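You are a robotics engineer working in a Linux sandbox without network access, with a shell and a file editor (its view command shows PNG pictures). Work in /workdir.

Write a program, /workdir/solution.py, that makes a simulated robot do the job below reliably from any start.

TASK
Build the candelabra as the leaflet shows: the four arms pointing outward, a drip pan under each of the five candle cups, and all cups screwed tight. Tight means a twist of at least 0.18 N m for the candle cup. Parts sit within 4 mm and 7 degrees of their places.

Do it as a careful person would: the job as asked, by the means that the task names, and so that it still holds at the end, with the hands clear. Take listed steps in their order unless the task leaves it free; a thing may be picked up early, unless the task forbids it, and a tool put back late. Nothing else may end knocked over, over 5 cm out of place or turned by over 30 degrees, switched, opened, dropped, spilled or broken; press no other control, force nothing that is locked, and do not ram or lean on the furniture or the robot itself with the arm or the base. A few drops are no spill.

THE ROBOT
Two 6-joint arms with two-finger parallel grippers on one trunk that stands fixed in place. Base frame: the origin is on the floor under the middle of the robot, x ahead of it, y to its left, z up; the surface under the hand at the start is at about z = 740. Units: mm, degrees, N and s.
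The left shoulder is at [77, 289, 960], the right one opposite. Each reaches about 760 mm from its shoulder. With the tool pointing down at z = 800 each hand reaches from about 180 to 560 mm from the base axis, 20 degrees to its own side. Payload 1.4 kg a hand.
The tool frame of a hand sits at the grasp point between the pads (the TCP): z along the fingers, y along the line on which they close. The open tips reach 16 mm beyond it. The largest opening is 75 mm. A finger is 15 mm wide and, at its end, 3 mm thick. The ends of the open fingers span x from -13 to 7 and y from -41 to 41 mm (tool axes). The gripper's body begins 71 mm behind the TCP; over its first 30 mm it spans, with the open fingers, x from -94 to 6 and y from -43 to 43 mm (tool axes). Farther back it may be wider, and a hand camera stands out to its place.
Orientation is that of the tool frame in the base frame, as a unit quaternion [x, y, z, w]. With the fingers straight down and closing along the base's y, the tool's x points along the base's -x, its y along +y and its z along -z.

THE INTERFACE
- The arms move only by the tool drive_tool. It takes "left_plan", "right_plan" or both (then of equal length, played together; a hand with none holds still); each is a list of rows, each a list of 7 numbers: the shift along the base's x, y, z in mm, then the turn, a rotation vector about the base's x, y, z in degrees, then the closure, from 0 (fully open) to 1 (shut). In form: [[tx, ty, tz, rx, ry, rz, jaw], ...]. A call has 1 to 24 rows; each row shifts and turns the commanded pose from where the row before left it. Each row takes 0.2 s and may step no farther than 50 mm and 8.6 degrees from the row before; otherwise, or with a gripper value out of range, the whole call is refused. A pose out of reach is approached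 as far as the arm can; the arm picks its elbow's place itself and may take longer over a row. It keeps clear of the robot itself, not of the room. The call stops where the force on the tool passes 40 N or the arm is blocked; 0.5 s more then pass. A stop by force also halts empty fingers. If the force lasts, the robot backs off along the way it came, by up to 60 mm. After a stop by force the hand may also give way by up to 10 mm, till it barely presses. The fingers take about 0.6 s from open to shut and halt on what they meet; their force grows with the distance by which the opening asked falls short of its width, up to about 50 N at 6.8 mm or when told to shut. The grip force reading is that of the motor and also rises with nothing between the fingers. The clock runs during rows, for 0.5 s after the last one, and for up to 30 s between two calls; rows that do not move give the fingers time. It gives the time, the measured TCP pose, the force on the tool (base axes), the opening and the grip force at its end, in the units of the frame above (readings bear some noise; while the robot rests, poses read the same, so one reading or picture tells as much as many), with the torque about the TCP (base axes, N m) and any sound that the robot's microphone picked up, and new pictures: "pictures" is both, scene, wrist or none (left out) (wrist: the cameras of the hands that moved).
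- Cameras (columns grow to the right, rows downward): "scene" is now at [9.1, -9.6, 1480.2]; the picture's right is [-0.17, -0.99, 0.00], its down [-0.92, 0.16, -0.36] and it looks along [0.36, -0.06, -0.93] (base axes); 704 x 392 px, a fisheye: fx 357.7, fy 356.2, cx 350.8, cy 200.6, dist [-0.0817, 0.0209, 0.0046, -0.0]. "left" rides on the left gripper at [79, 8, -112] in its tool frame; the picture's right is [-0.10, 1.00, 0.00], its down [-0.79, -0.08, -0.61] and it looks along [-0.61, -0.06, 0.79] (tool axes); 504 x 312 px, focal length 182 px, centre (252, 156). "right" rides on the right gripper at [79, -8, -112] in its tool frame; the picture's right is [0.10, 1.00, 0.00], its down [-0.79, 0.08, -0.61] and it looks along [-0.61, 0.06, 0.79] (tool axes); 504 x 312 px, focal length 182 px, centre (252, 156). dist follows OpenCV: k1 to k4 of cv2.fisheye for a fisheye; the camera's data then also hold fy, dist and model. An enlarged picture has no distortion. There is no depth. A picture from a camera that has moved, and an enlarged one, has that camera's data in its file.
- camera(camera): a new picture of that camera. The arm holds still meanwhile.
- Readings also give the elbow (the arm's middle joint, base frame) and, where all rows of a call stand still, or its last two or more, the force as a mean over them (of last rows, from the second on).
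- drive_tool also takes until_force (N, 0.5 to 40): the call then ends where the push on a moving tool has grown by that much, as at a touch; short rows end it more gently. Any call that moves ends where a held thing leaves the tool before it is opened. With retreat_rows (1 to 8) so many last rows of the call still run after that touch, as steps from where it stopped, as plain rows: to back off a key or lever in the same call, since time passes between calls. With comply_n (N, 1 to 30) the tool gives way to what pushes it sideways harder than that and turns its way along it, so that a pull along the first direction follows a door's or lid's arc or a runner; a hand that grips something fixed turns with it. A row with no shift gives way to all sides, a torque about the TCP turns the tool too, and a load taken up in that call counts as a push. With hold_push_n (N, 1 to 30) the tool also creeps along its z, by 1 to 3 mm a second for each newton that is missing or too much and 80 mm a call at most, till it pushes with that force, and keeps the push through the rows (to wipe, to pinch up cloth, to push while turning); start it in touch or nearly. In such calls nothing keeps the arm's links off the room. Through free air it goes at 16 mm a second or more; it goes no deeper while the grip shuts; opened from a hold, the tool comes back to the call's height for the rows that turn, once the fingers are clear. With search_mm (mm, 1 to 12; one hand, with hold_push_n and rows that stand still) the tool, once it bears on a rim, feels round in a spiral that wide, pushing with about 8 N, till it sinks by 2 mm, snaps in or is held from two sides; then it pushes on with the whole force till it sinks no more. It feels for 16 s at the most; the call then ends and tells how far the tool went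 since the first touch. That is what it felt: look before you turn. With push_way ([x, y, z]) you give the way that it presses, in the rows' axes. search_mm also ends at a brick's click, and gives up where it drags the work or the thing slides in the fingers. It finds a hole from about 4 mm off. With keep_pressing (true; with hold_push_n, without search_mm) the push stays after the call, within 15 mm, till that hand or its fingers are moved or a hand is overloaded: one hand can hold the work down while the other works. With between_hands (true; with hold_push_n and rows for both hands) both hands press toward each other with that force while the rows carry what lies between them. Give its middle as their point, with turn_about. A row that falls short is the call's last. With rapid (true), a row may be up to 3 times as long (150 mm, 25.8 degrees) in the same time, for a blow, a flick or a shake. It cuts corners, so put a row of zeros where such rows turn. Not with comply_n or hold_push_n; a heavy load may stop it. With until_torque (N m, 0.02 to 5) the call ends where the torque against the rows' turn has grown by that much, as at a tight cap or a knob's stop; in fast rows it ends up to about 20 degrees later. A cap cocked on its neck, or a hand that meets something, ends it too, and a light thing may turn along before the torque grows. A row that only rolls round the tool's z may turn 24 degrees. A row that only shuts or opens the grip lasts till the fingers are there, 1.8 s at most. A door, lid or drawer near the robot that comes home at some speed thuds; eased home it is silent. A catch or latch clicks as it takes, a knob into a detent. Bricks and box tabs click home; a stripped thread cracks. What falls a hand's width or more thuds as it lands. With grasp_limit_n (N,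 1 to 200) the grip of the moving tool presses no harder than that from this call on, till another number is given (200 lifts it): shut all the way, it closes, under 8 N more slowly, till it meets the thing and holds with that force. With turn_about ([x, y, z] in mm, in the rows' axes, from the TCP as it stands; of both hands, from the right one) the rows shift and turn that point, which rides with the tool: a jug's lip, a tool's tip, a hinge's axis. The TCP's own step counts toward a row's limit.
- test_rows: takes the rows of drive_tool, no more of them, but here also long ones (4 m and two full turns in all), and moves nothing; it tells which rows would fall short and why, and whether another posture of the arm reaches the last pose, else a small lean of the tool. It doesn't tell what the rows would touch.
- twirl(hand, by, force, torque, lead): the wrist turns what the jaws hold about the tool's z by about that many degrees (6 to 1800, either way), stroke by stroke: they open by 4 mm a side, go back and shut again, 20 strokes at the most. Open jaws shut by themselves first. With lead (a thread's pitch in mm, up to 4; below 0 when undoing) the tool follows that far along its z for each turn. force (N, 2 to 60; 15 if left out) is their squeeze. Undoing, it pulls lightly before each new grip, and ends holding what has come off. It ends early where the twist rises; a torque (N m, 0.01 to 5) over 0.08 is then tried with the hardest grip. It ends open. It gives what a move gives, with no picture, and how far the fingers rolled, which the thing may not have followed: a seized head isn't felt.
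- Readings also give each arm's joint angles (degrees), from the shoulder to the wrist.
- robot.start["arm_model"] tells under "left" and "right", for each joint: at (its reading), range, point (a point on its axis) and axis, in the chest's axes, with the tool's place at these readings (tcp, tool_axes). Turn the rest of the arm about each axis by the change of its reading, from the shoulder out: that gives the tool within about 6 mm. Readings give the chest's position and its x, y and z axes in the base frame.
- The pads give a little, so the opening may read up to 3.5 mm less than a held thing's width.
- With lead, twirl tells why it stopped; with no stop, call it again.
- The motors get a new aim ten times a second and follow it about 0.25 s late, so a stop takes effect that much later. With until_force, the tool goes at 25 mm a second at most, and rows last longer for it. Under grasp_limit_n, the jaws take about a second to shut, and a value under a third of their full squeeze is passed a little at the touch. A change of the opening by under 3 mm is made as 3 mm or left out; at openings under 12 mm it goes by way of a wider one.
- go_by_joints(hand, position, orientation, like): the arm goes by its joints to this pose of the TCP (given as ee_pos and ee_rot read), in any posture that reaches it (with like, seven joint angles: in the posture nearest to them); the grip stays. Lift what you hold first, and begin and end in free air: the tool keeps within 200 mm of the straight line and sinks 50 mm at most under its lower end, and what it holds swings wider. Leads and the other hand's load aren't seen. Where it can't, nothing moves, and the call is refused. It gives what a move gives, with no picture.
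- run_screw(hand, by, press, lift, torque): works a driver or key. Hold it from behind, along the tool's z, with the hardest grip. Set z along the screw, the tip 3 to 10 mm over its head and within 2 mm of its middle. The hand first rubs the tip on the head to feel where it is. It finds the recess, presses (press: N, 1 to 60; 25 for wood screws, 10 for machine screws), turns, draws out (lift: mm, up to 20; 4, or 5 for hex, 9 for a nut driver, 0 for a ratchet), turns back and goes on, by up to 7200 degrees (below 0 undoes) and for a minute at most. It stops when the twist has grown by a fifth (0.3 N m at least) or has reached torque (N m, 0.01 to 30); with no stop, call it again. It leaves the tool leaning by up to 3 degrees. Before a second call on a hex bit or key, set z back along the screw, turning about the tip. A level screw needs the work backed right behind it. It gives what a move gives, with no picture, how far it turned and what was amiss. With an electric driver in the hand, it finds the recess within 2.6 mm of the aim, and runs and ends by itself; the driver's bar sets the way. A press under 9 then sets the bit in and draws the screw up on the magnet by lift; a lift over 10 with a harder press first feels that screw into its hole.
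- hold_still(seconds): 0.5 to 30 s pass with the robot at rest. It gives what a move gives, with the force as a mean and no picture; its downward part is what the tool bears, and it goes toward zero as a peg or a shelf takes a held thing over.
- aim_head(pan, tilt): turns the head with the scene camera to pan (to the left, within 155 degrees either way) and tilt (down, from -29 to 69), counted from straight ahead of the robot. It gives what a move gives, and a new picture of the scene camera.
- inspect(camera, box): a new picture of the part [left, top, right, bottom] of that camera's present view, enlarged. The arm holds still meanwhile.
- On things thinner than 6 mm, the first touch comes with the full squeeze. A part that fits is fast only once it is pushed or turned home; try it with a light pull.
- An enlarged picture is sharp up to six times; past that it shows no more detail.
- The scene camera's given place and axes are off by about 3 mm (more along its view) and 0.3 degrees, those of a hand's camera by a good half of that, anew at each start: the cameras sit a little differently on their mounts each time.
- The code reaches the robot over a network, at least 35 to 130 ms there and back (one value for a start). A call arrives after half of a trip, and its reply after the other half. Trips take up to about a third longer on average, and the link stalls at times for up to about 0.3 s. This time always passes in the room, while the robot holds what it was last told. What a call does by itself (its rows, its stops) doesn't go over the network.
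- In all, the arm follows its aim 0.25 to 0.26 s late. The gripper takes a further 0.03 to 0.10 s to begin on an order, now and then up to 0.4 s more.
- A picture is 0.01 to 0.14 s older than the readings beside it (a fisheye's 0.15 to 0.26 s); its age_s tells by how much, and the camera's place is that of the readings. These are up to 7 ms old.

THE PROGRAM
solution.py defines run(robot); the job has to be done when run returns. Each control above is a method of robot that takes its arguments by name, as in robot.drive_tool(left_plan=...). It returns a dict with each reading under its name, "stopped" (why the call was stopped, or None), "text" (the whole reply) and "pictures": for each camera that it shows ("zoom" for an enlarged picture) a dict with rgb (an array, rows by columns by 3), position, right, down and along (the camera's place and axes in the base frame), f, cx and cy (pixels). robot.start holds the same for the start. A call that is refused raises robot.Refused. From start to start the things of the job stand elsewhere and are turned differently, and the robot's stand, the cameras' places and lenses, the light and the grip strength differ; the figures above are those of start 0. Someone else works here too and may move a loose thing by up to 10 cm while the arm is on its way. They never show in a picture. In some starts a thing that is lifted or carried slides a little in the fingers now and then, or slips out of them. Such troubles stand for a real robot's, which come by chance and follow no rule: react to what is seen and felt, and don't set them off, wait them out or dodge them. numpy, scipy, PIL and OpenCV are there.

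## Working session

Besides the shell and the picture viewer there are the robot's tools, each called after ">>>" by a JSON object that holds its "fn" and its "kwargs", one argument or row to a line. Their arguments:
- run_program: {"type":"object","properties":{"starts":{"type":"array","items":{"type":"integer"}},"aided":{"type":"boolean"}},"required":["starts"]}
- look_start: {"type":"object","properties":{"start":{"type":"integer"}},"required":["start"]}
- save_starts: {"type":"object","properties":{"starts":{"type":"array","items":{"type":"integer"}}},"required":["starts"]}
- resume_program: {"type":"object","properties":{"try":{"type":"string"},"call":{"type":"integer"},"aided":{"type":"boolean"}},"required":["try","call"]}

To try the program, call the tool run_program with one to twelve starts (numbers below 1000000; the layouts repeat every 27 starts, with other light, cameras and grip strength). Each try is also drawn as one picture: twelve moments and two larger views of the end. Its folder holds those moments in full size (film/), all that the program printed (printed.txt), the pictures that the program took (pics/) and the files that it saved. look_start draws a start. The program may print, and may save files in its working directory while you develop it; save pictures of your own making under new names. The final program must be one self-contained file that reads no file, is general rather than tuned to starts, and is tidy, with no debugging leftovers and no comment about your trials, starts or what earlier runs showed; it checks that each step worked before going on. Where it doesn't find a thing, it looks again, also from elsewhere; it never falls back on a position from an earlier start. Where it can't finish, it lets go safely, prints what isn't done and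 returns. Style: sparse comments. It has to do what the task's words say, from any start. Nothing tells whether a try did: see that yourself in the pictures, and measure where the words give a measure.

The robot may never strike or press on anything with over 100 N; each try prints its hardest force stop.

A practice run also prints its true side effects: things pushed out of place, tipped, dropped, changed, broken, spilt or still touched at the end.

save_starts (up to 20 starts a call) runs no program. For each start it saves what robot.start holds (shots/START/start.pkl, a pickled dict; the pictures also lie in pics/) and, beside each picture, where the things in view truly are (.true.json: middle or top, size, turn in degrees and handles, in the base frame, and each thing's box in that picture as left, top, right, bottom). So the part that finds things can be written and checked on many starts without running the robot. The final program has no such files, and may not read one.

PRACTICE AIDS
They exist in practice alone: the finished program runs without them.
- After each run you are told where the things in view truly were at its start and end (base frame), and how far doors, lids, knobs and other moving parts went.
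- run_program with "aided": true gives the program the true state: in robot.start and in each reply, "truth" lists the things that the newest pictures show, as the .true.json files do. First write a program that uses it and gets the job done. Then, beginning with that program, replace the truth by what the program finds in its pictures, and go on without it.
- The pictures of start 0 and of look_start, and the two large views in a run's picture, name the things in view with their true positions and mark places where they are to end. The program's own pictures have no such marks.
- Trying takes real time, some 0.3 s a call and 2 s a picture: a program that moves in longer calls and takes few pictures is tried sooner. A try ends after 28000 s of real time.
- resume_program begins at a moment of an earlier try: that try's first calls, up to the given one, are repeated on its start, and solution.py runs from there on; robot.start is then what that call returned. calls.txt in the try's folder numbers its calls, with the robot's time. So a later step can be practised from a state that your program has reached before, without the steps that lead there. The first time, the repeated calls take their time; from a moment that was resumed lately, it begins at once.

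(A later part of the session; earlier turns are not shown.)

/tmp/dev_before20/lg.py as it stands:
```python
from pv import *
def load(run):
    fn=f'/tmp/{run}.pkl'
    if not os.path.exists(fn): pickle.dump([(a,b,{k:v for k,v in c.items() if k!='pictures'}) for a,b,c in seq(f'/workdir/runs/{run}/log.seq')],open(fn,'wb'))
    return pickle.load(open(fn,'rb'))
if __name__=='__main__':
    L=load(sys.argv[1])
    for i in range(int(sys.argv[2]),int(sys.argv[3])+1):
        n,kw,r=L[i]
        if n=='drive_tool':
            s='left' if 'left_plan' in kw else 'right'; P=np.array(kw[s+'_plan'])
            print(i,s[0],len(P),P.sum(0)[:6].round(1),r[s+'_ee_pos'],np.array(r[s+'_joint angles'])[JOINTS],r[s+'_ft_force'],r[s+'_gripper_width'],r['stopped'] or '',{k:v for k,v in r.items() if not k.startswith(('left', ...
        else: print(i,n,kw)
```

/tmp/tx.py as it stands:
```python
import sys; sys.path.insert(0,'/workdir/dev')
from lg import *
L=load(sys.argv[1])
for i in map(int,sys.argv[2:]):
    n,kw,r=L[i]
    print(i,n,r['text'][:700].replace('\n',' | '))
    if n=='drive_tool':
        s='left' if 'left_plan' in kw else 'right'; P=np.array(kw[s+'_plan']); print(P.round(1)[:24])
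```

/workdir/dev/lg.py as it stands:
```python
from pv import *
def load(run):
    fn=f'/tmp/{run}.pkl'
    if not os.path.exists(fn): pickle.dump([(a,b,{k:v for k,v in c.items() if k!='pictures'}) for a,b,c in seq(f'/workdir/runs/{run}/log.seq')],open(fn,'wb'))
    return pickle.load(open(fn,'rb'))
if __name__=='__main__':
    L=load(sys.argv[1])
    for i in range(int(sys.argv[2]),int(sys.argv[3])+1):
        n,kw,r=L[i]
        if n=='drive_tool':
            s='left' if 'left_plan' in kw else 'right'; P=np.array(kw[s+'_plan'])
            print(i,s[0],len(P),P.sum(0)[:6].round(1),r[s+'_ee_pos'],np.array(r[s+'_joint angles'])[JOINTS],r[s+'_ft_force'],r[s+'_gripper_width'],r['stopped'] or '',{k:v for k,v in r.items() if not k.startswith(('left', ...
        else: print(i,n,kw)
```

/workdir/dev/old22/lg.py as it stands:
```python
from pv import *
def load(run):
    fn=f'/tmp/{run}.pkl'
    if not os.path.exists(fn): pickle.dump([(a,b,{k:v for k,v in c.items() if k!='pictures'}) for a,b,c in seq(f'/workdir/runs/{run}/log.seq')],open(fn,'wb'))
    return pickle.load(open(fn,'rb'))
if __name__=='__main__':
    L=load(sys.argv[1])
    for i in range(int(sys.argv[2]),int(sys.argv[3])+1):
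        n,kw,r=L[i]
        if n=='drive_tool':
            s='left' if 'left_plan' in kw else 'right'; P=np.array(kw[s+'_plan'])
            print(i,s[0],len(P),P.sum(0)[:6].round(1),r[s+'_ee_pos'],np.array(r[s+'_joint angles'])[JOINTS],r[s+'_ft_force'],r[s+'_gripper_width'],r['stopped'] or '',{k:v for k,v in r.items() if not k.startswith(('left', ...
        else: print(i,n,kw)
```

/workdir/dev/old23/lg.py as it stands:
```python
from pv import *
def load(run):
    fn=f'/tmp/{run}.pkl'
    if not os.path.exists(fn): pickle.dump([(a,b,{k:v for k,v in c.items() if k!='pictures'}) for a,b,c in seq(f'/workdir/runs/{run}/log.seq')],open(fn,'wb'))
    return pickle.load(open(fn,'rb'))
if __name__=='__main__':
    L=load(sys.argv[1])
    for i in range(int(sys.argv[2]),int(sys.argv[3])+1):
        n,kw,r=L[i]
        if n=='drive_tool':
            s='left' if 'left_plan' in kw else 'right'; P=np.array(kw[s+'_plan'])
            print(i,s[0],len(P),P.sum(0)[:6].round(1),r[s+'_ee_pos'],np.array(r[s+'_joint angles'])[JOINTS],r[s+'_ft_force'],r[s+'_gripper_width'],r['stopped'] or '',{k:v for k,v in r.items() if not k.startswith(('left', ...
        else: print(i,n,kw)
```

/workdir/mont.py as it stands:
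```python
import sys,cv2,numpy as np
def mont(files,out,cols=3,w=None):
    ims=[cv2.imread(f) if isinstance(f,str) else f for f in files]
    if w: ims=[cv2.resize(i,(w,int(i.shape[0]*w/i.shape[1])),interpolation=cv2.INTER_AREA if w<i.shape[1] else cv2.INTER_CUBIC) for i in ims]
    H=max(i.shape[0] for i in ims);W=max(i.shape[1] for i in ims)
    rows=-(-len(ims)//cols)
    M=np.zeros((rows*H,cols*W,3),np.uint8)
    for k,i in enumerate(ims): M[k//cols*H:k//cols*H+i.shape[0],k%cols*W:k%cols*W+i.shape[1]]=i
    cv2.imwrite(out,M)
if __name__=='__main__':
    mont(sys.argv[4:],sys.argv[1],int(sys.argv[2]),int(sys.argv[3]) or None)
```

```bash
cd /workdir/dev; cat plans.py world.py parts.py
```

```text
X, Y = np.eye(3)[:2]
# Where the pads take a part: x and z on it, how far the tips go past that, its width, the line they close on, and a cost.
GRIPS = {
    "foot": [(0, 112, 13, 5.6, Y, 0), (0, 135, 13, 5.6, Y, 3), (0, 160, 13, 5.6, Y, 8)],
    "stem": [(0, 18, 10, 30.4, Y, 0), (0, 22.5, 10, 45, UP, 4)], "bead": [(0, 11, 7, 35, Y, 0)],
    "hub": [(0, 15, 10, 46.3, Y, 0)], "neck": [(0, 16.5, 7, 22.2, Y, 0)],
    "pan": [(0, 12, 7.5, 48, Y, 0)], "cup": [(0, 25, 12, 29, Y, 0), (0, 16.5, 12, 33, UP, 8)],
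    "arm": [(32, 15, 9, 7.2, Y, 0.5), (26, 18, 11, 7.2, Y, 0), (39, 14, 8, 7.2, Y, 1.5), (21, 23, 12, 7.2, Y, 0),
            (0, 17, 8, 8, X, 9), (44, 14, 8, 7.2, UP, 8), *((STUD, 33, 8, 16, rz(turn)[1], 8) for turn in range(0, 180, 30))],
}
LEANS = {"foot": 38, "stem": 40, "bead": 32, "hub": 22, "arm": 22, "neck": 20, "pan": 15, "cup": 12}
TURNS = np.arange(0, 360, 10)
SPINS = np.array([pose(rz(turn), 0) for turn in TURNS])
ROD, CUP_REST = 180.0, 3.9

# A goal's ways are rows of poses that a part passes through, each beginning with its last.
Goal = namedtuple("Goal", "ways costs")
Choice = namedtuple("Choice", "cost index opening")
Plan = namedtuple("Plan", "cost hand tool width opening index", defaults=[None] * 5)


def aligned(t, axis):
    """The pose turned the least so that its z lies along the axis."""
    c = np.cross(t[:3, 2], axis)
    size = np.linalg.norm(c) + 1e-9
    return pose(rot(c / size * np.arctan2(size, t[:3, 2] @ axis)) @ t[:3, :3], t[:3, 3])


def swung(t, about, deg):
    return about @ pose(rz(deg), 0) @ inv(about) @ t


def standoff(t, height=62):
    return moved(t, height * (UP - 0.6 * t[..., :3, 2] * [1, 1, 0]))


def approach(tools):
    return np.stack([standoff(tools, height) for height in (0, 20, 40, 62)], -3)


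def levelled(shape, r):
    """A part resting at the origin, upright if it nearly is so."""
    t = aligned(pose(r, 0), UP) if r[2, 2] > 0.9 else pose(r, 0)
    return moved(t, -np.r_[apply(t, shape.middle)[:2], apply(t, shape.p)[:, 2].min()])


def grasp_pose(contact, past, across, lean):
    """The tool pose that closes along across, with the contact mid-pad and the tips that far below it."""
    c, s = np.cos(np.radians(lean)), np.sin(np.radians(lean))
    depth = (past - c - 4 * abs(s)) / (c + 0.35 * s)
    x = np.cross(UP, across) / np.linalg.norm(across[:2])
    r = np.array([x, across, np.cross(x, across)]).T @ ry(-lean)
    return pose(r, contact - r @ [1 - 0.35 * depth, 0, 15 - depth]) if depth > 2.5 else None


def grasps(thing):
    """Ways to take a thing, cheapest first: a cost, tool poses alike but for a turn about its axis, and a width."""
    t, cloud, found = thing.pose, thing.cloud, []
    standing = abs(t[2, 2]) > 0.8
    spins = t @ SPINS @ inv(t) if standing and thing.shape.round else np.eye(4)[None]
    for x, z, past, width, line, cost in GRIPS[thing.kind]:
        contact, lines = apply(t, np.array([x, 0, z])), [t[:3, :3] @ line]
        if thing.shape.round and not standing and line is Y:
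            level = np.cross(t[:3, 2], UP) / np.linalg.norm(t[:2, 2])
            lines = [rot(t[:3, 2] * np.radians(roll)) @ level for roll in (0, -11, 11, -22, 22)]
        for across in (line for line in lines if abs(line[2]) < 0.6):
            deepest = (contact[2] - TABLE - 1.8 - abs(across[2]) * (width / 2 + 8)) / np.linalg.norm(across[:2])
            depths = (past, 6.4, 4.5) if standing else {min(depth, deepest) for depth in (past, 6.4)}
            for side, lean, depth in itertools.product((1, -1)[:1 + (len(spins) == 1)], range(-15 if standing else -40, 56, 5), depths):
                tool = grasp_pose(contact, depth, side * across, lean)
                if tool is not None and hand_gap(tool, cloud, width, width) > -1.2:
                    awkward = abs(lean - LEANS[thing.kind]) / 6 if standing else abs(lean) / 20 + 10 * abs(across[2])
                    found.append((cost + awkward + np.interp(depth, [4.5, 6.4, past], [7, 3, 0]), spins @ tool, width))
    return sorted(found, key=lambda g: g[0])


def clearance(hand, at, points, narrow, wide, most=8):
    """How far the hand would be from the points and the table; only its tips may come close to that."""
    heights = hand_corners(at, wide)[:, 2] - TABLE
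    tips, body = heights[:64].min(), heights[64:].min()
    return min(hand.gap(at, points, narrow, wide, most), 3 * tips - 1, tips + 4, body - 6)


def effort(hand, ways, spare=1.0):
    """How awkward the ways, each a row of tool poses, are for the joints; ways that failed count as such."""
    q = hand.joints_for(ways)
    room = hand.chain.room(q).min(1)
    stretch = np.maximum(SWAYING + 10 - q[:, 0, 2], 0) + np.maximum(SWAYING - q[..., 2].min(1), 0)
    costs = 0.6 * np.maximum(14 - room, 0) + stretch / 4 + np.abs(q[:, 0, 5]) / 40
    for t in hand.spurned:
        near = np.linalg.norm(ways[:, 0, :2, 3] - t[:2, 3], axis=1) < 50
        costs += 4 * (near & ((ways[:, 0, :3, :3] * t[:3, :3]).sum((1, 2)) > 2.9))
    return np.where(room > 4 * spare, costs, np.inf)


def cheapest(hand, ways, costs, points, width, loaded, bound=np.inf, spare=1.0):
    """The way that best leaves room for the joints and the hand, and the opening for it."""
    best = Choice(bound, None, None)
    if np.min(costs) >= bound:
        return best
    costs = costs + effort(hand, ways, spare)
    for i in np.argsort(costs):
        if costs[i] >= best.cost:
            break
        for slack in (16, 10):
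            gap = slack / 2
            for at in ways[i]:
                if gap > 1.5 * spare:
                    gap = min(gap, clearance(hand, at, points, width + slack * (not loaded), width + slack))
            if gap > 1.5 * spare and costs[i] + 48 / gap - 6 < best.cost:
                best = Choice(costs[i] + 48 / gap - 6, i, width + slack)
            if gap >= 5:
                break
    return best


class Seat:
    """A part's place on another one; it begins to go on at the height entry."""

    def __init__(self, kind, parent, place, entry):
        self.kind, self.parent, self.place, self.entry = kind, parent, place, entry
        self.rest, self.thing, self.done = CUP_REST * (kind == "cup"), None, False

    @property
    def pose(self):
        return self.parent.pose @ self.place

    @property
    def mouth(self):
        return apply(self.pose, self.entry * UP)

    def take(self, thing, height):
        """Takes a thing to sit on the seat, that much above its place."""
        local = raised(self.place, height)
        if thing.shape.round:
            local[:3, :3] = aligned(inv(self.parent.pose) @ thing.pose, UP)[:3, :3]
        thing.sit(self.parent, local)
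        thing.built, self.thing = True, thing

    def offset(self, thing):
        """How far the thing is beside and above the seat, and its tilt."""
        t = inv(self.pose) @ thing.pose
        return np.linalg.norm(t[:2, 3]), t[2, 3], np.degrees(np.arccos(min(t[2, 2], 1)))

    def goal(self):
        ways, costs = [], []
        for turn in [0] if self.kind == "arm" else TURNS:
            t = self.pose @ pose(rz(turn), 0)
            # A part on the rod may slide the last of its way; a cup gets its first turn.
            for drop in np.arange(0, np.clip(self.entry - 30, 1, 65), 8):
                ways.append([raised(t, h) for h in np.linspace(drop, self.entry + 30, 4)]
                            + [raised(swung(t, t, deg), h) for deg, h in ((-25, 0), (-50, 0), (-50, 36)) if self.kind == "cup"])
                # The hub's sockets lie best on the diagonals.
                costs.append(drop / 8 + (self.kind == "hub") * abs(bearing(t[:3, 0]) % 90 - 45) / 6)
        return Goal(np.array(ways), np.array(costs))


TABLE = 740.0


def lever(r, origin, pivot):
    """Takes a shift and turn given in the axes r about the origin to base axes about the pivot."""
    h = np.zeros((6, 6))
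    h[:3, :3] = h[3:, 3:] = r
    h[:3, 3:] = np.cross(r.T, pivot - origin).T
    return h


class Belief:
    """One Gaussian over the errors in the poses of all hands, cameras and things."""

    def __init__(self):
        self.cov, self.bodies = np.zeros((0, 0)), []

    def add(self, body, cov):
        self.bodies.append(body)
        self.cov = block_diag(self.cov, cov)
        return slice(len(self.cov) - len(cov), len(self.cov))

    def fade(self, slot, keep, noise):
        self.cov[slot] *= keep
        self.cov[:, slot] *= keep
        self.cov[slot, slot] += noise

    def update(self, h, info, evidence):
        """Takes in a measurement of h @ errors, given in information form."""
        gain = self.cov @ h.T @ np.linalg.inv(np.eye(6) + info @ h @ self.cov @ h.T)
        self.cov -= gain @ info @ h @ self.cov
        self.cov = (self.cov + self.cov.T) / 2
        change = gain @ evidence
        for body in self.bodies:
            body.correct(change[body.slot])


class Body:
    """Something with an uncertain pose relative to its parent, or to the base."""

    def __init__(self, belief, parent, local, cov, middle=(0, 0, 0)):
        self.belief, self.parent, self.local, self.middle = belief, parent, local, np.array(middle, float)
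        self.slot = belief.add(self, cov)

    @property
    def pose(self):
        return self.parent.pose @ self.local if self.parent else self.local

    @property
    def centre(self):
        return apply(self.pose, self.middle)

    def put(self, parent, local, cov):
        self.parent, self.local = parent, local
        self.belief.fade(self.slot, 0, cov)

    def loosen(self, cov):
        self.belief.fade(self.slot, 1, cov)

    def twist(self, pivot):
        h = self.parent.twist(pivot) if self.parent else np.zeros((6, len(self.belief.cov)))
        h[:, self.slot] += lever(self.parent.pose[:3, :3] if self.parent else np.eye(3), self.centre, pivot)
        return h

    def correct(self, x):
        self.local = shifted(x, apply(self.local, self.middle)) @ self.local


class Thing(Body):
    def __init__(self, belief, kind, local, cov):
        self.kind, self.shape, self.built = kind, SHAPES[kind], False
        super().__init__(belief, None, local, cov, self.shape.middle)

    @property
    def cloud(self):
        return apply(self.pose, self.shape.cloud)

    def hides(self, points, eye):
        back = inv(self.pose)
        return self.shape.hides(apply(back, points), apply(back, eye))

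    def sit(self, parent, local):
        """Takes it to sit there on its parent, with the play that its kind has."""
        play = spread([0.2, 0.2, 0.4], [1.5, 1.5, 2.5]) if self.kind == "arm" else spread([0.35, 0.35, 0.5], [0.8, 0.8, 1.5])
        h = lever(local[:3, :3], apply(local, 12 * UP), apply(local, self.middle))
        self.put(parent, local, h @ play @ h.T)


class Camera(Body):
    def __init__(self, robot, belief, name, parent, local, cov):
        super().__init__(belief, parent, local, cov)
        self.robot, self.name, self.lens = robot, name, robot.start["pictures"][name]
        self.size = np.array(self.lens["rgb"].shape[1::-1])
        self.frame = self.size[[0, 0]] if name == "scene" else self.size

    def pixels(self, p):
        x, lens = apply(inv(self.pose), p), self.lens
        if lens.get("model") != "fisheye":
            return x[:, :2] / np.maximum(x[:, 2:], 1) * lens["f"] + [lens["cx"], lens["cy"]]
        r = np.hypot(x[:, :1], x[:, 1:2]) + 1e-9
        a = np.arctan2(r, x[:, 2:])
        a = a * np.polyval([*lens["dist"][::-1], 1], a * a)
        return x[:, :2] / r * a * [lens["f"], lens["fy"]] + [lens["cx"], lens["cy"]]

    def enlarge(self, low, high):
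        picture = self.robot.inspect(camera=self.name, box=np.round(np.r_[low, high]).astype(int).tolist())["pictures"]["zoom"]
        if self.name == "scene":
            self.parent.local = camera_pose(picture)
        return picture

    def view(self, points, margin):
        """An enlarged picture of the points with a margin in mm."""
        u = np.clip(self.pixels(points), 0, self.size)
        margin *= self.lens["f"] / np.linalg.norm(points.mean(0) - self.pose[:3, 3])
        least = self.frame[1] / 12
        aspect = self.frame / self.frame[1]
        half = np.minimum(aspect * max(((np.ptp(u, axis=0) / 2 + margin) / aspect).max(), least), self.size / 2)
        middle = np.clip((u.min(0) + u.max(0)) / 2, half, self.size - half)
        picture = self.enlarge(middle - half, middle + half)
        return View(picture["rgb"], self, picture["f"], picture["cx"], picture["cy"])

    def panorama(self, points, zoom):
        """One large picture of the points, pieced together from enlarged ones."""
        u, tile, f = np.clip(self.pixels(points), 0, self.size), self.frame / zoom, self.lens["f"] * zoom * 0.95
        low = np.minimum(u.min(0), self.size - tile)
        high = np.maximum(u.max(0) - tile, low)
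        corners = [np.linspace(a, b, int(np.ceil((b - a) / (0.9 * t))) + 1) for a, b, t in zip(low, high, tile)]
        tiles = [self.enlarge(c, c + tile) for c in map(np.array, itertools.product(*corners))]
        origins = [-np.array([t["cx"], t["cy"]]) * f / t["f"] for t in tiles]
        first = np.min(origins, 0)
        size = np.max([o + self.frame * f / t["f"] for o, t in zip(origins, tiles)], 0) - first
        canvas = np.zeros((int(size[1]), int(size[0]), 3), np.uint8)
        for origin, t in zip(origins, tiles):
            k = f / t["f"]
            warp = np.c_[k * np.eye(2), origin - first + (k - 1) / 2]
            layer = cv2.warpAffine(np.maximum(t["rgb"], 1), warp, canvas.shape[1::-1], flags=cv2.INTER_NEAREST)
            old, new = canvas[::4, ::4].reshape(-1, 3), layer[::4, ::4].reshape(-1, 3)
            shared = (np.minimum(old, new).min(1) > 8) & (np.maximum(old, new).max(1) < 180)
            gain = old[shared].mean(0) / new[shared].mean(0) if shared.sum() > 50 else np.ones(3)
            cv2.warpAffine(cv2.transform(t["rgb"], np.diag(gain)), warp, canvas.shape[1::-1], canvas, borderMode=cv2.BORDER_TRANSPARENT)
        return View(canvas, self, f, *-first)


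PROFILES = {
    "foot": [(0, 0), (57.9, 0), (57.9, 4.5), (54.5, 7.4), (46.4, 14), (30, 18), (16.3, 23.4), (10.6, 28.1), (13, 29.1),
             (13.9, 34), (2.82, 34), (2.82, 178.6), (1.95, 180), (0, 180)],
    "stem": [(4.5, 0), (12, 0), (12, 3), (8.4, 5.5), (14, 13.4), (15.2, 17.1), (14.6, 21), (13.6, 26.5), (8.5, 36.3),
             (8.8, 38), (10.9, 41.9), (11, 45), (3.3, 45), (3.3, 1.2), (4.5, 0)],
    "bead": [(4, 0), (10, 0), (16.2, 3.3), (17.5, 5.3), (17.5, 12.7), (16.2, 14.7), (10, 18), (3.3, 18), (3.3, 0.9), (4, 0)],
    "hub": [(3.3, 0), (22.7, 0), (22.9, 2.5), (23.15, 4.3), (23.15, 21.7), (22.9, 23.5), (22.7, 26), (3.3, 26), (3.3, 0)],
    "neck": [(4.5, 0), (19.5, 0), (19.5, 2.9), (9.5, 7.6), (9.2, 10.6), (11.1, 16.5), (10.7, 19), (7.1, 28.5), (9, 33),
             (9, 36), (3.3, 36), (3.3, 1), (4.5, 0)],
    "pan": [(4.5, 0), (13.5, 0), (22.9, 4), (24, 12.7), (22.1, 12.7), (20.7, 4.7), (3.4, 4.7), (3.4, 0.8), (4.5, 0)],
    "cup": [(0, 11), (3.2, 11), (3.2, 1.2), (4.1, 0), (9, 0), (9, 2.7), (8, 5.6), (12.9, 13.3), (13, 28.2), (14.3, 30.7),
            (14.5, 33), (10.7, 33), (10.1, 15.4), (0, 15.4)],
}
SOCKET, STUD = 14.4, 62.3
FINIAL = [(0, 0), (2.9, 0), (4.1, 4), (2.1, 9.1), (3, 16.8), (7.9, 25.9), (8, 33.8), (7, 36.4), (8.5, 40), (2.86, 40),
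          (2.86, 50.5), (2, 52), (0, 52)]
SCROLL = [(9, 28), (16.9, 27.4), (22.4, 23.2), (29.4, 15.7), (39.2, 13.7), (47.6, 14.4), (57, 22.8)]
CURL = [(18.4, 27.8), (26.2, 32.2), (33.5, 30.7), (37.2, 27), (36, 22.5), (33.2, 21.5)]
# Sections of a finger in tool axes: z, front x, back x, inner and outer y from the pad.
FINGER = np.array([(-66, 6.3, -93, 4.2, 26), (-51, 6.3, -82, 4.2, 23), (-39, 6.3, -59.3, 3.5, 18.4), (-24, 6.6, -44.4, 2.4, 11.3),
                   (-9, 6.2, -25.7, 0.5, 6.8), (7, 6.2, -12.1, 0, 4.2), (14.4, 6, -4.5, 0, 2.8), (16, 5, -3, 0, 2.5)])


def finger(side):
    rings = np.array([[(a, side * o, z), (b, side * o, z), (b, side * i, z), (a, side * i, z)] for z, a, b, i, o in FINGER[2:-1]])
    shape = Shape([np.concatenate([rings, rings[-1:].mean(1, keepdims=True).repeat(4, 1)])[:, ::side]], crease=60)
    shape.half[:] = 0
    return shape


def make_shapes():
    extra = {"bead": [lathe([(10.02, 17.9), (10, 18), (9, 18)])],
             "hub": [pocket(4.22, 4.22, 26, 3, SOCKET * i, SOCKET * j) for i, j in ((1, 0), (0, 1), (-1, 0), (0, -1))]}
    shapes = {kind: turned(profile, extra.get(kind, ())) for kind, profile in PROFILES.items()}
    peg = prism([(0, 0, 0), (2.9, 2.9, 0), (4, 4, 1.5), (4, 4, 24), (0, 0, 24)])
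    shapes["arm"] = Shape([lathe(FINIAL, STUD, 32), peg, block(6.3, 4, 24, 31.4, 2.5), tube(SCROLL, 3.6), tube(CURL, 1.8, 12)])
    shapes["rack"] = Shape([block(50, 80, 0, 18), *(pocket(37.5, 4.5, 18, 3, 0, y) for y in (-60, -20, 20, 60))])
    shapes["rack"].cloud = np.vstack([shapes["rack"].cloud, np.mgrid[-48:49:4, -78:79:4, 18:19].reshape(3, -1).T])
    return shapes


SHAPES = make_shapes()
```

```bash
cd /workdir/dev; cat dj.py; cat sh.sh; cat /tmp/g1.py; ls /workdir/runs | tail -15; cat finder.py
```

```text
import traceback
DBG=open('dbg.txt','w'); _print=builtins.print
def print(*a): _print(*a,file=DBG,flush=True)
_Job=Job
class Cap(BaseException): pass
class Job(_Job):
    def say(s,*a): print('%d t%.0f'%(s.robot.n,s.robot.clock),*a)
    def match(s,view,body,group,others=(),prior=None,least=.5):
        f=_Job.match(s,view,body,group,others,prior,least)
        print('     m',s.robot.n,view.camera.name,getattr(body,'kind','fingers')+'+'*(len(group)>1),'q%.2f n%.0f'%(f.quality,f.support),f.x[:3],np.degrees(f.x[3:]),'' if f.good else 'BAD')
        if s.robot.n>s.robot.left:
            view.im=draw(view,[(a,f.move@b) for a,b in group] if not f.good else [(a,body.pose@inv(group[0][1])@b) for a,b in group] if len(group)==1 else [(a,f.move@b) for a,b in group],others,getattr(view,'im',None),col=(0,0,255) if f.good else (255,0,255)) if not f.good or len(group)>1 else (setattr(view,'at',view.camera.pose) or draw(view,[(body.shape,body.pose)],others,getattr(view,'im',None)))
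            cv2.imwrite('v%04d.jpg'%s.robot.n,view.im,[1,85])
        return f
    def persist(s,step,*a):
        def f(*a):
            if len(s.notes)>11 or s.robot.n>2100 or time.time()-T0>6500: raise Cap()
            try: return step(*a)
            except (Failed,s.robot.Refused) as e: s.say('TROUBLE',str(e)[:200],[f.name for f in traceback.extract_tb(e.__traceback__)][1:]); s.notes.append('%d %s'%(s.robot.n,str(e)[:40])); raise
        return _Job.persist(s,f,*a)
    notes=[]
    def recover(s):
        try: _Job.recover(s)
        except Failed as e: s.say('TROUBLE in recover',e,[f.name for f in traceback.extract_tb(e.__traceback__)][1:]); raise
    def take_stock(s,v):
        _Job.take_stock(s,v); s.say('stock',[(t.kind,*t.centre.round().astype(int).tolist(),round(float(t.pose[2,2]),2)) for t in s.things if not t.parent])
    def begin(s): _Job.begin(s); s.say('site',s.site,[h.error[:6].round(1) for h in s.hands])
    def take(s,t,p):
        s.say('TAKE',t.kind,t.centre.round(),'%.2f'%t.pose[2,2],p.hand.side,'lean %.0f head %.0f cost %.1f open %.0f'%(np.degrees(np.arccos(-p.tool[2,2])),bearing(p.tool[:3,1])-90,p.cost,p.opening))
        try: _Job.take(s,t,p)
        finally: s.say('  width',p.hand.width,p.width,p.hand.force)
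    def rematch(s,v,t):
        a=t.pose; _Job.rematch(s,v,t); s.say('  rematch',t.kind,gap_between(a,t.pose))
    def travel(s,h,g,*a):
        print('     travel',h.side,g[:3,3].round()); _Job.travel(s,h,g,*a)
    def retire(s,h,p):
        if gap_between(h.pose,p)[0]>20: print('     post',h.side,(p[:3,3]-s.site).round())
        _Job.retire(s,h,p)
    def shove(s,t):
        s.say('SHOVE',t.kind,t.centre.round(),'%.2f'%t.pose[2,2]); return _Job.shove(s,t)
    def better_pose(s,v,t,tries):
        b=_Job.better_pose(s,v,t,tries); print('     better',t.kind,gap_between(b[0],t.pose) if b else None); return b
    def confirm(s,seat): s.say('CONFIRM',seat.kind); _Job.confirm(s,seat)
    def put_down(s,h,g): s.say('PUT',h.held.kind); _Job.put_down(s,h,g)
    def measure(s,h,seat,t,d):
        o=_Job.measure(s,h,seat,t,d); c=s.relative(t,seat.parent,t.pose[:3,3])[1]
        s.say('  measure',np.array(o) if o else None,seat.pose[:3,:3]@(inv(seat.pose)@t.pose)[:3,3],'sd',np.sqrt(np.diag(c)[:3]),'F',h.force,'w',h.width); return o
    def insert(s,h,seat):
        s.say('INSERT',seat.kind,seat.pose[:3,3].round()); h.seat=seat
        try: return _Job.insert(s,h,seat)
        finally: s.say('  inserted',np.array(seat.offset(h.held)),h.force); h.seat=None
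    def stroke(s,c):
        h,T=_Job.stroke(s,c); s.say('SCREW',h.side,'lean %.0f span %.0f'%(np.degrees(np.arccos(-T[0][2,2])),gap_between(T[0],T[1])[1]*(len(T)-1))); return h,T
    def skew(s,h,a):
        k=_Job.skew(s,h,a); T=s.robot.last.get('truth') or []; hub=[t['yaw'] for t in T if 'hub' in t['name']]
        s.say('  SKEW %.1f'%k,['%.1f%s'%(bearing(t.pose[:3,0]),'*'*(t is a)) for t in s.work() if t.kind=='arm'],'true',hub,[t['yaw'] for t in T if 'scrolled' in t['name']]); return k
    def drive(s,h,rows,height,brace):
        r=_Job.drive(s,h,rows,height,brace); s.say('  drive',r,'h %.1f'%height); return r
    def tighten(s,*a):
        r=_Job.tighten(s,*a); s.say('  twist %.2f'%r); return r
    def hangs(s,seat):
        r=_Job.hangs(s,seat); s.say('HANGS',r,np.array(seat.offset(seat.thing))); return r
    def build(s):
        try: _Job.build(s)
        except Failed: raise
        except Exception: print(traceback.format_exc()); _print('CRASH'); raise
_play=Hand.play
def play(s,rows,**k):
    if len(rows)==17 and not k and getattr(s,'seat',None): print('     CIRCLE')
    r=_play(s,rows,**k); seat=getattr(s,'seat',None)
    print('     p',s.robot.n,s.side[0],len(rows),s.pose[:3,3].round(1),'st',s.strain.round(1),'F',s.force,'T',s.torque[2],'w',s.width,'el %.0f'%s.q[2],*(['off',seat.pose[:3,:3]@(inv(seat.pose)@s.held.pose)[:3,3]] if seat and s.held else []))
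    return r
Hand.play=play
_run=run
def run(robot):
    robot=Rec(robot)
    try: _run(robot)
    except Cap: print('CAP'); _print('CAP')
    except Exception: print(traceback.format_exc()); _print('CRASH')
    finally:
        dump(); _print('calls',robot.n,'clock %.0f'%robot.clock,len(Job.notes),'troubles')
#!/bin/bash
awk -v a=$2 -v b=$3 '{n=($1=="m"||$1=="p")?$2:$1+0; if(n>0)c=n; if(c>=a&&c<=b)print}' /workdir/runs/$1/dbg.txt | cut -c1-170
import glob,re,os
for d in sorted(glob.glob('/workdir/runs/0[12][0-9]_*')):
    fn=d+'/dbg.txt'
    if not os.path.exists(fn) or os.path.basename(d)<'018': continue
    L=open(fn).read().split('\n')
    for i,l in enumerate(L):
        if 'TAKE arm' in l:
            blk=[]
            for m in L[i+1:i+40]:
                if re.match(r'\d+ t\d+ (INSERT|PUT|TAKE|TROUBLE)',m): break
                blk.append(m)
            z=float(re.findall(r'[-\d.]+',l.split('[')[1].split(']')[0])[2])
            ms=[m for m in blk if re.match(r'\s+m \d+ \w+ arm',m)]
            dz=[float(re.findall(r'[-\d.]+',m.split('[')[1].split(']')[0])[2]) for m in ms]
            if any('rack' in m for m in blk) and z+(dz[0] if dz else 0)>770.5 and ' 1.00 ' in l:
                w=[m for m in blk if 'width' in m]
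                print(os.path.basename(d),l[:95],'|',w[0].split('width')[1][:12] if w else '', '|',ms[-1].split('arm')[1][:70] if ms else '',[m.strip() for m in blk if 'better' in m])
026_start63
026_start65
026_start91
027_start57
027_start60
027_start62
027_start66
027_start67
027_start68
027_start69
027_start70
027_start72
027_start83
027_start86
027_start90


COUNTS = {"foot": 1, "stem": 1, "bead": 1, "hub": 1, "arm": 4, "neck": 1, "pan": 5, "cup": 5, "rack": 1}
LEAFLET_HEIGHT, LEAFLET_LEAN = 300.0, 15.0
ON_TABLE = spread([4, 4, 0.2], [0.1, 0.1, 6])
LYING = spread([4, 4, 1.5], [5, 5, 8])
PROPPED = spread([4, 4, 4], [9, 9, 8])


def resting(kind, down):
    """The pose in which a part rests on the table with that side down."""
    shape = SHAPES[kind]
    planes = ConvexHull(shape.p - shape.middle).equations
    face = planes[np.argmax(planes[:, :3] @ down / -planes[:, 3])]
    r = Rot.align_vectors([-UP], [face[:3]])[0].as_matrix()
    return pose(r, -r @ shape.middle - face[3] * UP)


def postures():
    """The ways in which parts may be found: kind, pose about the middle, doubt, and turns to try."""
    centred = {kind: pose(np.eye(3), shape.middle * [-1, -1, 0]) for kind, shape in SHAPES.items()}
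    usual = [(kind, centred[kind], ON_TABLE, {"arm": range(0, 360, 10), "rack": range(0, 180, 6)}.get(kind, [0])) for kind in SHAPES]
    usual += [("hub", pose(rz(turn), [0, 0, 0]), spread([4, 4, 0.2], [0.1, 0.1, 12]), [0]) for turn in (22, 45, 67)]
    odd = [("arm", resting("arm", [0, side, 0]), LYING, range(0, 360, 10)) for side in (1, -1)]
    odd += [(kind, resting(kind, [0, 1, 0]), LYING, range(0, 360, 15)) for kind in ("cup", "stem", "neck", "hub")]
    odd += [(kind, resting(kind, UP), ON_TABLE, [0]) for kind in ("cup", "pan")]
    propped = [("arm", pose(ry(pitch), 33 * UP) @ pose(np.eye(3), -SHAPES["arm"].middle), PROPPED, range(0, 360, 10))
               for pitch in (-10, 0, 10)]
    return usual, odd, propped


USUAL, ODD, ON_RACK = postures()
Sighting = namedtuple("Sighting", "kind pose doubt rank")


class Finder:
    """Finds the table and what is on it in one large picture, by colour and outline."""

    def __init__(self, view):
        self.view = view
        self.k = min(1.0, 0.8 / view.scale(view.ground(view.size / 2, TABLE)))
        small = cv2.resize(view.rgb, None, fx=self.k, fy=self.k, interpolation=cv2.INTER_AREA)
        r, g, b = np.moveaxis(cv2.GaussianBlur(small.astype(np.float32), (0, 0), 0.6), 2, 0)
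        self.light = r + g + b + 20
        self.warmth, self.green = (r - b) / self.light, (g - r) / self.light
        cloth = self.green > 0.5 * np.percentile(self.green, 92)
        self.cloth = [np.median(a[cloth]) for a in (self.light, self.warmth, self.green)]
        self.weights = None

    def pixels(self, p):
        return (self.view.project(p) + 0.5) * self.k - 0.5

    def ground(self, u, z=TABLE):
        return self.view.ground((np.array(u, float) + 0.5) / self.k - 0.5, z)

    def area(self, points):
        mask = np.zeros(self.light.shape, np.uint8)
        return cv2.fillConvexPoly(mask, cv2.convexHull(self.pixels(points).clip(-2e4, 2e4).round().astype(np.int32)), 1) > 0

    def outline(self, mask, size):
        """The convex outline of the mask's largest patch."""
        mask = cv2.morphologyEx(mask.astype(np.uint8), cv2.MORPH_OPEN, np.ones((size, size), np.uint8))
        patches = cv2.findContours(mask, cv2.RETR_EXTERNAL, cv2.CHAIN_APPROX_SIMPLE)[0]
        return cv2.approxPolyDP(cv2.convexHull(max(patches, key=cv2.contourArea)), 3, True)[:, 0] if patches else None

    def furniture(self):
        """The table's outline and points on the leaflet."""
        table = self.ground(self.outline(cv2.blur(self.green, (5, 5)) > 0.45 * self.cloth[2], 7))
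        paper = (self.light > 1.7 * self.cloth[0]) & (self.warmth < self.cloth[1] + 0.095) & self.area(table)
        corners = self.outline(ndimage.binary_closing(ndimage.binary_opening(paper, np.ones((5, 5))), np.ones((3, 61))), 9)
        if corners is None:
            return table, np.zeros((0, 3))
        corners = self.ground(corners)
        a, b = max(zip(corners, np.roll(corners, 1, 0)), key=lambda e: abs(e[0][1] - e[1][1]) - 2 * max(e[0][0], e[1][0]))
        back = np.cross(b - a, UP) / np.linalg.norm(b - a) * np.sign(b[1] - a[1])
        rise = LEAFLET_HEIGHT * (np.cos(np.radians(LEAFLET_LEAN)) * UP + np.sin(np.radians(LEAFLET_LEAN)) * back)
        return table, np.array([a + s * (b - a) + t * rise for s in np.linspace(0, 1, 36) for t in np.linspace(0, 1, 25)])

    def stencil(self, shape, t):
        """The shape's silhouette and the corner of its box."""
        meshes = [self.pixels(apply(t, m[:, ::max(1, m.shape[1] // 12)])) for m in shape.meshes]
        every = np.vstack([m.reshape(-1, 2) for m in meshes])
        corner = np.floor(every.min(0)).astype(int)
        mask = np.zeros((np.ceil(every.max(0)).astype(int) + 1 - corner)[::-1], np.float32)
        for mesh in meshes:
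            mesh = np.round(mesh - corner).astype(np.int32)
            for i in range(len(mesh) - 1):
                cv2.fillConvexPoly(mask, cv2.convexHull(mesh[i:i + 2].reshape(-1, 2)), 1)
        return mask, corner

    def covered(self, shape, t):
        mask, corner = self.stencil(shape, t)
        return cv2.warpAffine(mask, np.c_[np.eye(2), corner].astype(float), self.light.shape[::-1]) > 0

    def prepare(self, table, leaflet):
        """Weighs each pixel: 1 for a part, -1 for bare table and 0 where it cannot tell."""
        tint = np.abs(self.warmth - self.cloth[1])
        part = (tint > 0.075) | (self.light > 2.4 * self.cloth[0])
        self.weights = np.where(part, 1, np.where(tint < 0.05, -1, 0)).astype(np.float32)
        self.weights[~self.area(table) | (self.light < 22)] = 0
        if len(leaflet):
            self.weights[cv2.dilate(self.area(leaflet).astype(np.uint8), np.ones((7, 7), np.uint8)) > 0] = 0

    def gone(self, shape, t):
        mask = self.covered(shape, t)
        return (self.weights[mask] < 0).sum() > 0.3 * mask.sum()

    def explain(self, kind, t):
        mask = self.covered(SHAPES[kind], t)
        if not mask.any():
            return
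        self.weights[(cv2.dilate(mask.astype(np.uint8), np.ones((5, 5), np.uint8)) > 0) & (self.weights > 0)] = 0
        if kind == "rack":
            lit = ndimage.binary_erosion(mask & (self.light > 0.55 * np.median(self.light[mask])))
            green, warmth = (a[lit] - np.median(a[lit]) for a in (self.green, self.warmth))
            unlike = np.hypot(green / 0.015, warmth / 0.04)
            self.weights[lit] = np.where(unlike > 1, 1, np.where(unlike < 0.6, -0.5, 0))

    def guesses(self, box, ways):
        """For each posture its best silhouette matches near the box: score, kind, pose and doubt."""
        middle = box[:2] + box[2:] / 2
        found = []
        for kind, rest, doubt, turns in ways:
            shape, scores = SHAPES[kind], []
            height = TABLE + apply(rest, shape.middle)[2]
            place = self.ground(middle, height)
            for turn in turns:
                t = pose(rz(turn), [*place[:2], TABLE]) @ rest
                mask, corner = self.stencil(shape, t)
                size = np.array(mask.shape[::-1])
                low = np.minimum(box[:2], box[:2] + box[2:] - size) - size // 5
                span = np.maximum(box[2:], 2 * size - box[2:]) + 2 * (size // 5)
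                window = cv2.warpAffine(self.weights, np.c_[np.eye(2), -low].astype(float), tuple(map(int, span)))
                _, score, _, at = cv2.minMaxLoc(cv2.matchTemplate(window, mask, cv2.TM_CCORR))
                t[:3, 3] += self.ground(middle + low + at - corner, height) - place
                scores.append((score - 0.15 * mask.sum(), kind, t, doubt))
            peaks = [s for i, s in enumerate(scores) if s[0] >= max(scores[i - 1][0], scores[(i + 1) % len(scores)][0])]
            found += sorted(peaks, key=lambda s: -s[0])[:2]
        return found

    def identify(self, guesses, others):
        best, top = None, max((g[0] for g in guesses), default=0)
        for score, kind, t, doubt in sorted(guesses, key=lambda g: -g[0])[:8]:
            if score > max(0.6 * top, 40):
                shape = SHAPES[kind]
                fit = locate([self.view], [(shape, t)], apply(t, shape.middle), doubt, others, 2)
                rank = fit.quality + 0.3 * (score / top - 1)
                if not best or rank > best.rank:
                    best = Sighting(kind, fit.move @ t, doubt, rank)
        return best

    def search(self, known):
        """Sightings of whatever the known things, as pairs of kind and pose, leave unexplained."""
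        found, known = [], list(known)
        for kind, t in sorted(known, key=lambda k: k[0] != "rack"):
            self.explain(kind, t)
        for _ in range(40):
            solid = cv2.morphologyEx((self.weights > 0).astype(np.uint8), cv2.MORPH_OPEN, np.ones((2, 2), np.uint8))
            count, labels, stats, _ = cv2.connectedComponentsWithStats(cv2.dilate(solid, np.ones((5, 5), np.uint8)))
            patch = 1 + np.argmax(np.r_[stats[1:, 4], 0])
            if patch == count or stats[patch, 4] < 280:
                break
            box = stats[patch, :4]
            place = self.ground(box[:2] + box[2:] / 2)
            size = stats[patch, 4] / (self.k * self.view.scale(place)) ** 2
            others = [(SHAPES[kind], t) for kind, t in known if np.linalg.norm(t[:2, 3] - place[:2]) < 200]
            by_rack = any(shape is SHAPES["rack"] and np.linalg.norm(t[:2, 3] - place[:2]) < 125 for shape, t in others)
            guesses = self.guesses(box, [w for w in USUAL if size > {"rack": 6000, "foot": 2500}.get(w[0], 0)])
            best = self.identify(guesses, others)
            if not best or best.rank < 0.75:
                more = self.identify(self.guesses(box, ODD + ON_RACK * by_rack), others)
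                if more and (not best or more.rank > best.rank + 0.03):
                    best = more
            before = (self.weights > 0).sum()
            if best and best.rank > 0.5:
                found.append(best)
                known.append(best[:2])
                self.explain(*best[:2])
            if before - (self.weights > 0).sum() < 30:
                self.weights[labels == patch] = 0
        return found
```

```bash
cd /workdir/dev; ./sh.sh 027_start83 335 380 | cut -c1-230
```

```text
     p 335 r 1 [379.6 -35.2 879.7] st [ 0.8 -0.   0.5] F [ 1.4  0.6 -0.2] T 0.01 w 6.3 el 108 off [-0.14 -0.29 17.71]
     m 336 right arm q0.78 n46 [-0.1   0.2  -0.11] [-0.11  0.08  0.47] 
     m 336 right hub q0.87 n24 [ 0.43  0.21 -0.34] [ 0.03 -0.18  0.65] 
     m 336 right foot q0.84 n40 [-0.01 -0.2   0.31] [0.07 0.1  0.03] 
     m 337 left arm q0.84 n47 [-0.21  0.16  0.08] [ 0.36  0.19 -0.31] 
     m 337 left hub q0.82 n52 [ 0.31 -0.83 -0.32] [-0.29  0.    0.43] 
     m 337 left foot q0.89 n23 [ 0.01 -0.04 -0.09] [-0.   -0.04 -0.02] 
337 t416   measure [ 0.43 17.74  0.14] [-0.4  -0.06 17.74] sd [0.38 0.46 0.32] F [ 1.4  0.6 -0.2] w 6.3
     p 338 r 3 [379.4 -34.9 867.3] st [ 0.8 -0.2 -0.7] F [-0.4 -0.1 -0.7] T 0.01 w 6.3 el 110 off [-0.33  0.11  5.22]
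     p 339 r 1 [379.4 -34.8 865.1] st [ 0.8 -0.5 -0.3] F [-0.5 -0.6 -1. ] T -0.01 w 6.3 el 110 off [-0.34  0.2   3.1 ]
     p 340 r 1 [379.3 -35.4 863.1] st [ 0.9 -0.   0. ] F [0.4 0.2 0.7] T 0.02 w 6.3 el 110 off [-0.4  -0.42  1.11]
     p 341 r 1 [380.  -35.2 862.5] st [ 0.2 -0.  -1. ] F [-1.3 -0.4  0.3] T 0.02 w 6.3 el 110 off [ 0.15 -0.07  0.46]
     p 342 r 1 [379.9 -34.7 862. ] st [-0.  -0.5 -2.3] F [-1.8 -1.3  4.7] T 0.01 w 6.3 el 111 off [0.09 0.47 0.12]
     p 343 r 1 [379.7 -34.5 861.3] st [-0.1 -0.9 -3.3] F [-4.6 -4.2  6.8] T 0.02 w 6.3 el 111 off [-0.05  0.76 -0.45]
     p 344 r 1 [379.9 -34.8 861.4] st [ 0.6  0.1 -1.7] F [-3.8 -3.4  5.9] T 0.03 w 6.3 el 111 off [ 0.02  0.48 -0.43]
344 t423   inserted [ 0.06 -0.46  0.45] [-3.8 -3.4  5.9]
     p 345 r 2 [379.7 -34.7 859.6] st [ 0.8 -0.1  0.1] F [-0.6 -0.7 -0.2] T 0.0 w 23.3 el 110
     p 346 r 4 [381.2 -33.8 912.9] st [-0.7 -1.   1.2] F [-0.3 -1.4 -1.1] T 0.02 w 23.3 el 103
     m 347 right arm q0.72 n66 [-1.08 -1.27 -1.43] [ 2.44 -2.54  0.1 ] 
     m 347 right hub q0.84 n46 [0.26 0.24 0.26] [ 1.3  -1.41  0.55] 
     m 347 right foot q0.83 n55 [-0.02 -0.17  0.16] [-0.21  0.07  0.06] 
     m 348 left arm q0.82 n74 [-0.28 -0.12  0.37] [ 0.38 -0.24 -0.27] 
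     m 348 left hub q0.79 n48 [ 0.67 -0.97  0.11] [ 0.77 -0.97  0.19] 
     m 348 left foot q0.92 n24 [ 0.25  0.08 -0.19] [-0.05  0.   -0.01] 
348 t426   measure [0.59 0.12 2.89] [0.31 0.5  0.13] sd [0.38 0.43 0.34] F [-0.3 -1.4 -1.1] w 23.3
348 t426 TAKE arm [373. 195. 766.] 1.00 left lean 15 head -99 cost 4.6 open 23
     travel left [376. 215. 826.]
     post right [ -45. -256.  245.]
     p 349 r 15 [ 317.9 -230.3  986.5] st [-1.1 -0.3 -0.3] F [ 1.5 -0.5  0.9] T -0.01 w 75.0 el 130
     p 350 l 15 [375.8 216.5 825.2] st [ 1.2 -1.4  0.2] F [-0.3  0.4  1.3] T 0.0 w 23.5 el 116
     m 351 left arm q0.81 n67 [-1.29 -0.05 -0.15] [-0.4   0.61 -0.2 ] 
     p 352 l 5 [375.8 208.4 782.8] st [ 0.5 -1.5 -0.7] F [-0.1  0.3  0.5] T -0.01 w 23.5 el 119
     m 353 left arm q0.76 n89 [-0.15 -1.61 -0.51] [-0.16  0.33 -0.19] 
     p 354 l 4 [375.2 205.5 763.3] st [ 0.1 -1.5 -0.2] F [-0.4  0.3  0.9] T -0.01 w 23.5 el 120
     p 355 l 2 [375.3 205.6 762.9] st [-0.  -1.6  0.2] F [0.1 0.9 1. ] T 0.06 w 6.3 el 120
355 t442   width 6.3 7.2 [0.1 0.9 1. ]
     p 356 l 7 [376.  216.  823.6] st [ 0.9 -2.7  1.6] F [ 0.   0.8 -1.2] T 0.0 w 6.3 el 115
     m 357 left arm q0.76 n63 [-0.15 -0.97 -0.02] [ 0.34  0.36 -0.47] 
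357 t444 INSERT arm [421. -12. 839.]
     travel left [436. -28. 931.]
     p 360 l 37 [441.  -23.8 934. ] st [-4.1 -7.1 -1.5] F [ 1.8 -0.1  3.7] T -0.01 w 7.1 el 34 off [ 4.83  4.02 72.23]
     p 362 l 1 [438.3 -26.9 933.1] st [-6.  -8.1 -3.9] F [-0.8  2.8  5.4] T -0.07 w 7.1 el 35 off [ 1.78  0.38 71.25]
     m 363 left arm q0.33 n26 [-1.39  0.33  0.84] [-0.41  0.59 -1.79] BAD
     better arm None
     m 363 left arm q0.33 n26 [-1.39  0.33  0.84] [-0.41  0.59 -1.79] BAD
     m 364 right arm q0.29 n31 [ 1.4  -7.82 -8.51] [-0.35 -1.21 -0.97] BAD
     better arm None
     m 364 right arm q0.29 n31 [ 1.4  -7.82 -8.51] [-0.35 -1.21 -0.97] BAD
     m 365 scene arm q0.46 n19 [-0.41 -1.51 -0.78] [-1.41  2.09  1.2 ] BAD
     better arm None
     m 365 scene arm q0.46 n19 [-0.41 -1.51 -0.78] [-1.41  2.09  1.2 ] BAD
365 t459   inserted [ 2.47 71.23  0.75] [-0.8  2.8  5.4]
365 t459 TROUBLE the arm slipped ['advance', 'mount', 'insert', 'insert', 'check_hold']
     p 367 l 12 [432.7 -32.9 950.3] st [-0.4 -2.1 -1.1] F [ 0.   0.9 -1. ] T -0.01 w 7.1 el 16
367 t468 PUT arm
     travel left [438. 182. 818.]
     p 369 l 41 [437.3 180.8 816.8] st [ 0.8 -1.   0.1] F [-1.6  0.1  0.3] T -0.01 w 6.9 el 102
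     m 370 left arm q0.28 n20 [0.62 0.36 1.53] [-3.78 -1.05  0.15] BAD
     better arm None
     m 370 left arm q0.28 n20 [0.62 0.36 1.53] [-3.78 -1.05  0.15] BAD
     m 371 right arm q0.29 n17 [  5.15  -7.19 -11.4 ] [-1.57  0.53 -2.64] BAD
     better arm None
     m 371 right arm q0.29 n17 [  5.15  -7.19 -11.4 ] [-1.57  0.53 -2.64] BAD
     m 372 scene arm q0.48 n17 [ 0.67 -1.16 -0.81] [ 0.68 -0.92  2.69] BAD
     better arm [ 9.03 18.23]
     m 372 scene arm q0.56 n20 [-0.09  0.21  0.15] [-0.15  0.16  0.49] 
   STOP 373 drive_tool stopped in row 6 (left hand): the force on the tool passed its limit at 46 N (the readings are from after the stop); the commanded pose is now the 
     p 373 l 6 [446.3 178.1 814.8] st [0. 0. 0.] F [-1.7  0.5  5.1] T 0.02 w 6.9 el 86
   STOP 374 drive_tool stopped in row 3 (left hand): the force on the tool changed by as much as was asked; the commanded pose now lies on the row's line, as far along as
     p 374 l 10 [446.9 178.8 815.7] st [0. 0. 0.] F [0.  0.6 1.1] T -0.02 w 6.9 el 86
     p 375 l 1 [446.4 178.  815.4] st [ 0.1  0.4 -1.4] F [ 1.6 -1.5  6.1] T 0.0 w 6.9 el 86
     p 376 l 1 [446.2 177.9 815.2] st [ 0.2  0.5 -2.9] F [2.4 0.2 9. ] T 0.0 w 6.9 el 86
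     p 377 l 1 [446.1 177.5 815.5] st [ 0.1  0.4 -1.3] F [ 1.8 -0.2  6. ] T -0.03 w 6.9 el 86
     p 378 l 2 [445.  178.  813.8] st [ 1.3 -0.1  0.4] F [0.  0.7 1.2] T -0.03 w 22.9 el 86
     p 379 l 4 [445.  177.7 861.2] st [1.3 0.2 3. ] F [ 1.9  0.2 -0.7] T 0.01 w 22.9 el 81
     m 380 left arm q0.22 n25 [-8.38 17.58 -0.89] [ 0.51  0.89 -2.45] BAD
380 t487 TROUBLE in recover the arm did not stay where it was put ['recover', 'empty', 'put_down', 'put_down', 'stand']
     post left [-123.  326.  410.]
```

```bash
cd /workdir/runs/027_start83; ls | grep -E 'v03(5|6|7)'; python3 /workdir/mont.py /tmp/a.png 3 600 v0357.jpg v0363.jpg v0364.jpg v0365.jpg v0370.jpg v0372.jpg; cd /workdir/dev; for n in 358 359 360 361 362; do python3 /tmp/tx.py 027_start83 $n | cut -c1-400 | head -8; done
```

```text
v0351.jpg
v0353.jpg
v0357.jpg
v0363.jpg
v0364.jpg
v0365.jpg
v0370.jpg
v0371.jpg
v0372.jpg
358 drive_tool clock: 449.1 | left_ee_pos: [493.3, 73.3, 925.4] | left_ee_rot: [0.397, 0.908, -0.044, 0.126] | left_ft_force: [-2.0, 2.4, -1.5] | left_torque: [0.02, -0.03, -0.02] | left_gripper_width: 7.1 | left_grip_force: 60.0 | left_joint angles: [28.0, 48.4, 0.0, 47.6, 69.1, 86.2, -18.7] | left_elbow: [252.0, 198.0, 1135.2] | right_ee_pos: [322.6, -227.6, 985.4] | right_ee_rot: [-0.454, 0.796
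[[  0.5   2.5  15.8   0.    0.2   0.1   1. ]
 [ 10.2  -5.8   1.3   0.8   0.1   3.7   1. ]
 [  9.9  -6.4   1.1   0.7   0.1   3.7   1. ]
 [  9.5  -6.9   0.9   0.6   0.    3.7   1. ]
 [  9.1  -7.5   0.7   0.5  -0.    3.7   1. ]
 [  8.7  -8.    0.5   0.4  -0.1   3.8   1. ]
 [  8.3  -8.5   0.3   0.3  -0.1   3.8   1. ]
359 drive_tool clock: 452.6 | left_ee_pos: [444.4, -23.1, 935.9] | left_ee_rot: [0.399, 0.907, -0.03, 0.135] | left_ft_force: [3.2, -1.9, 4.3] | left_torque: [0.2, 0.01, 0.0] | left_gripper_width: 7.1 | left_grip_force: 59.9 | left_joint angles: [41.1, 54.6, 0.0, 34.1, 75.5, 91.4, -6.6] | left_elbow: [237.2, 145.0, 1113.1] | right_ee_pos: [322.5, -227.6, 985.4] | right_ee_rot: [-0.454, 0.796, 0.16
[[ -0.2   0.1   5.    0.   -0.    0.    1. ]
 [ -4.3 -10.7   0.4   0.    0.   -0.    1. ]
 [ -4.3 -10.7   0.4   0.    0.   -0.    1. ]
 [ -4.9 -10.5   0.3   0.   -0.   -0.    1. ]
 [ -4.9 -10.5   0.3   0.   -0.   -0.    1. ]
 [ -5.4 -10.3   0.3  -0.   -0.   -0.    1. ]
 [ -5.4 -10.3   0.3  -0.   -0.   -0.    1. ]
360 hold_still clock: 455.4 | left_ee_pos: [444.2, -23.2, 935.5] | left_ee_rot: [0.399, 0.907, -0.029, 0.135] | left_ft_force: [1.8, -0.1, 3.7] | left_mean force: [1.96, -0.19, 3.79] | left_torque: [0.15, -0.02, -0.01] | left_gripper_width: 7.1 | left_grip_force: 59.8 | left_joint angles: [41.1, 54.6, 0.0, 34.2, 75.5, 91.3, -6.6] | left_elbow: [237.2, 145.0, 1113.1] | right_ee_pos: [322.5, -227.6,
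361 drive_tool clock: 456.3 | left_ee_pos: [441.5, -26.1, 934.5] | left_ee_rot: [0.396, 0.908, -0.041, 0.133] | left_ft_force: [-1.5, 3.4, 6.6] | left_torque: [0.23, 0.0, -0.04] | left_gripper_width: 7.1 | left_grip_force: 60.1 | left_joint angles: [41.1, 53.9, 0.0, 35.7, 74.5, 90.1, -6.1] | left_elbow: [235.9, 147.1, 1116.2] | right_ee_pos: [322.5, -227.5, 985.4] | right_ee_rot: [-0.454, 0.796, 0
[[-4.6 -4.1 -3.3 -1.4  1.5  0.2  1. ]]
362 hold_still clock: 458.9 | left_ee_pos: [441.5, -26.3, 934.6] | left_ee_rot: [0.396, 0.908, -0.041, 0.133] | left_ft_force: [-0.8, 2.8, 5.4] | left_mean force: [-0.58, 2.31, 5.34] | left_torque: [0.22, -0.03, -0.07] | left_gripper_width: 7.1 | left_grip_force: 60.2 | left_joint angles: [41.1, 54.0, 0.0, 35.4, 74.6, 90.1, -6.1] | left_elbow: [235.9, 146.0, 1115.2] | right_ee_pos: [322.5, -227.5,
```

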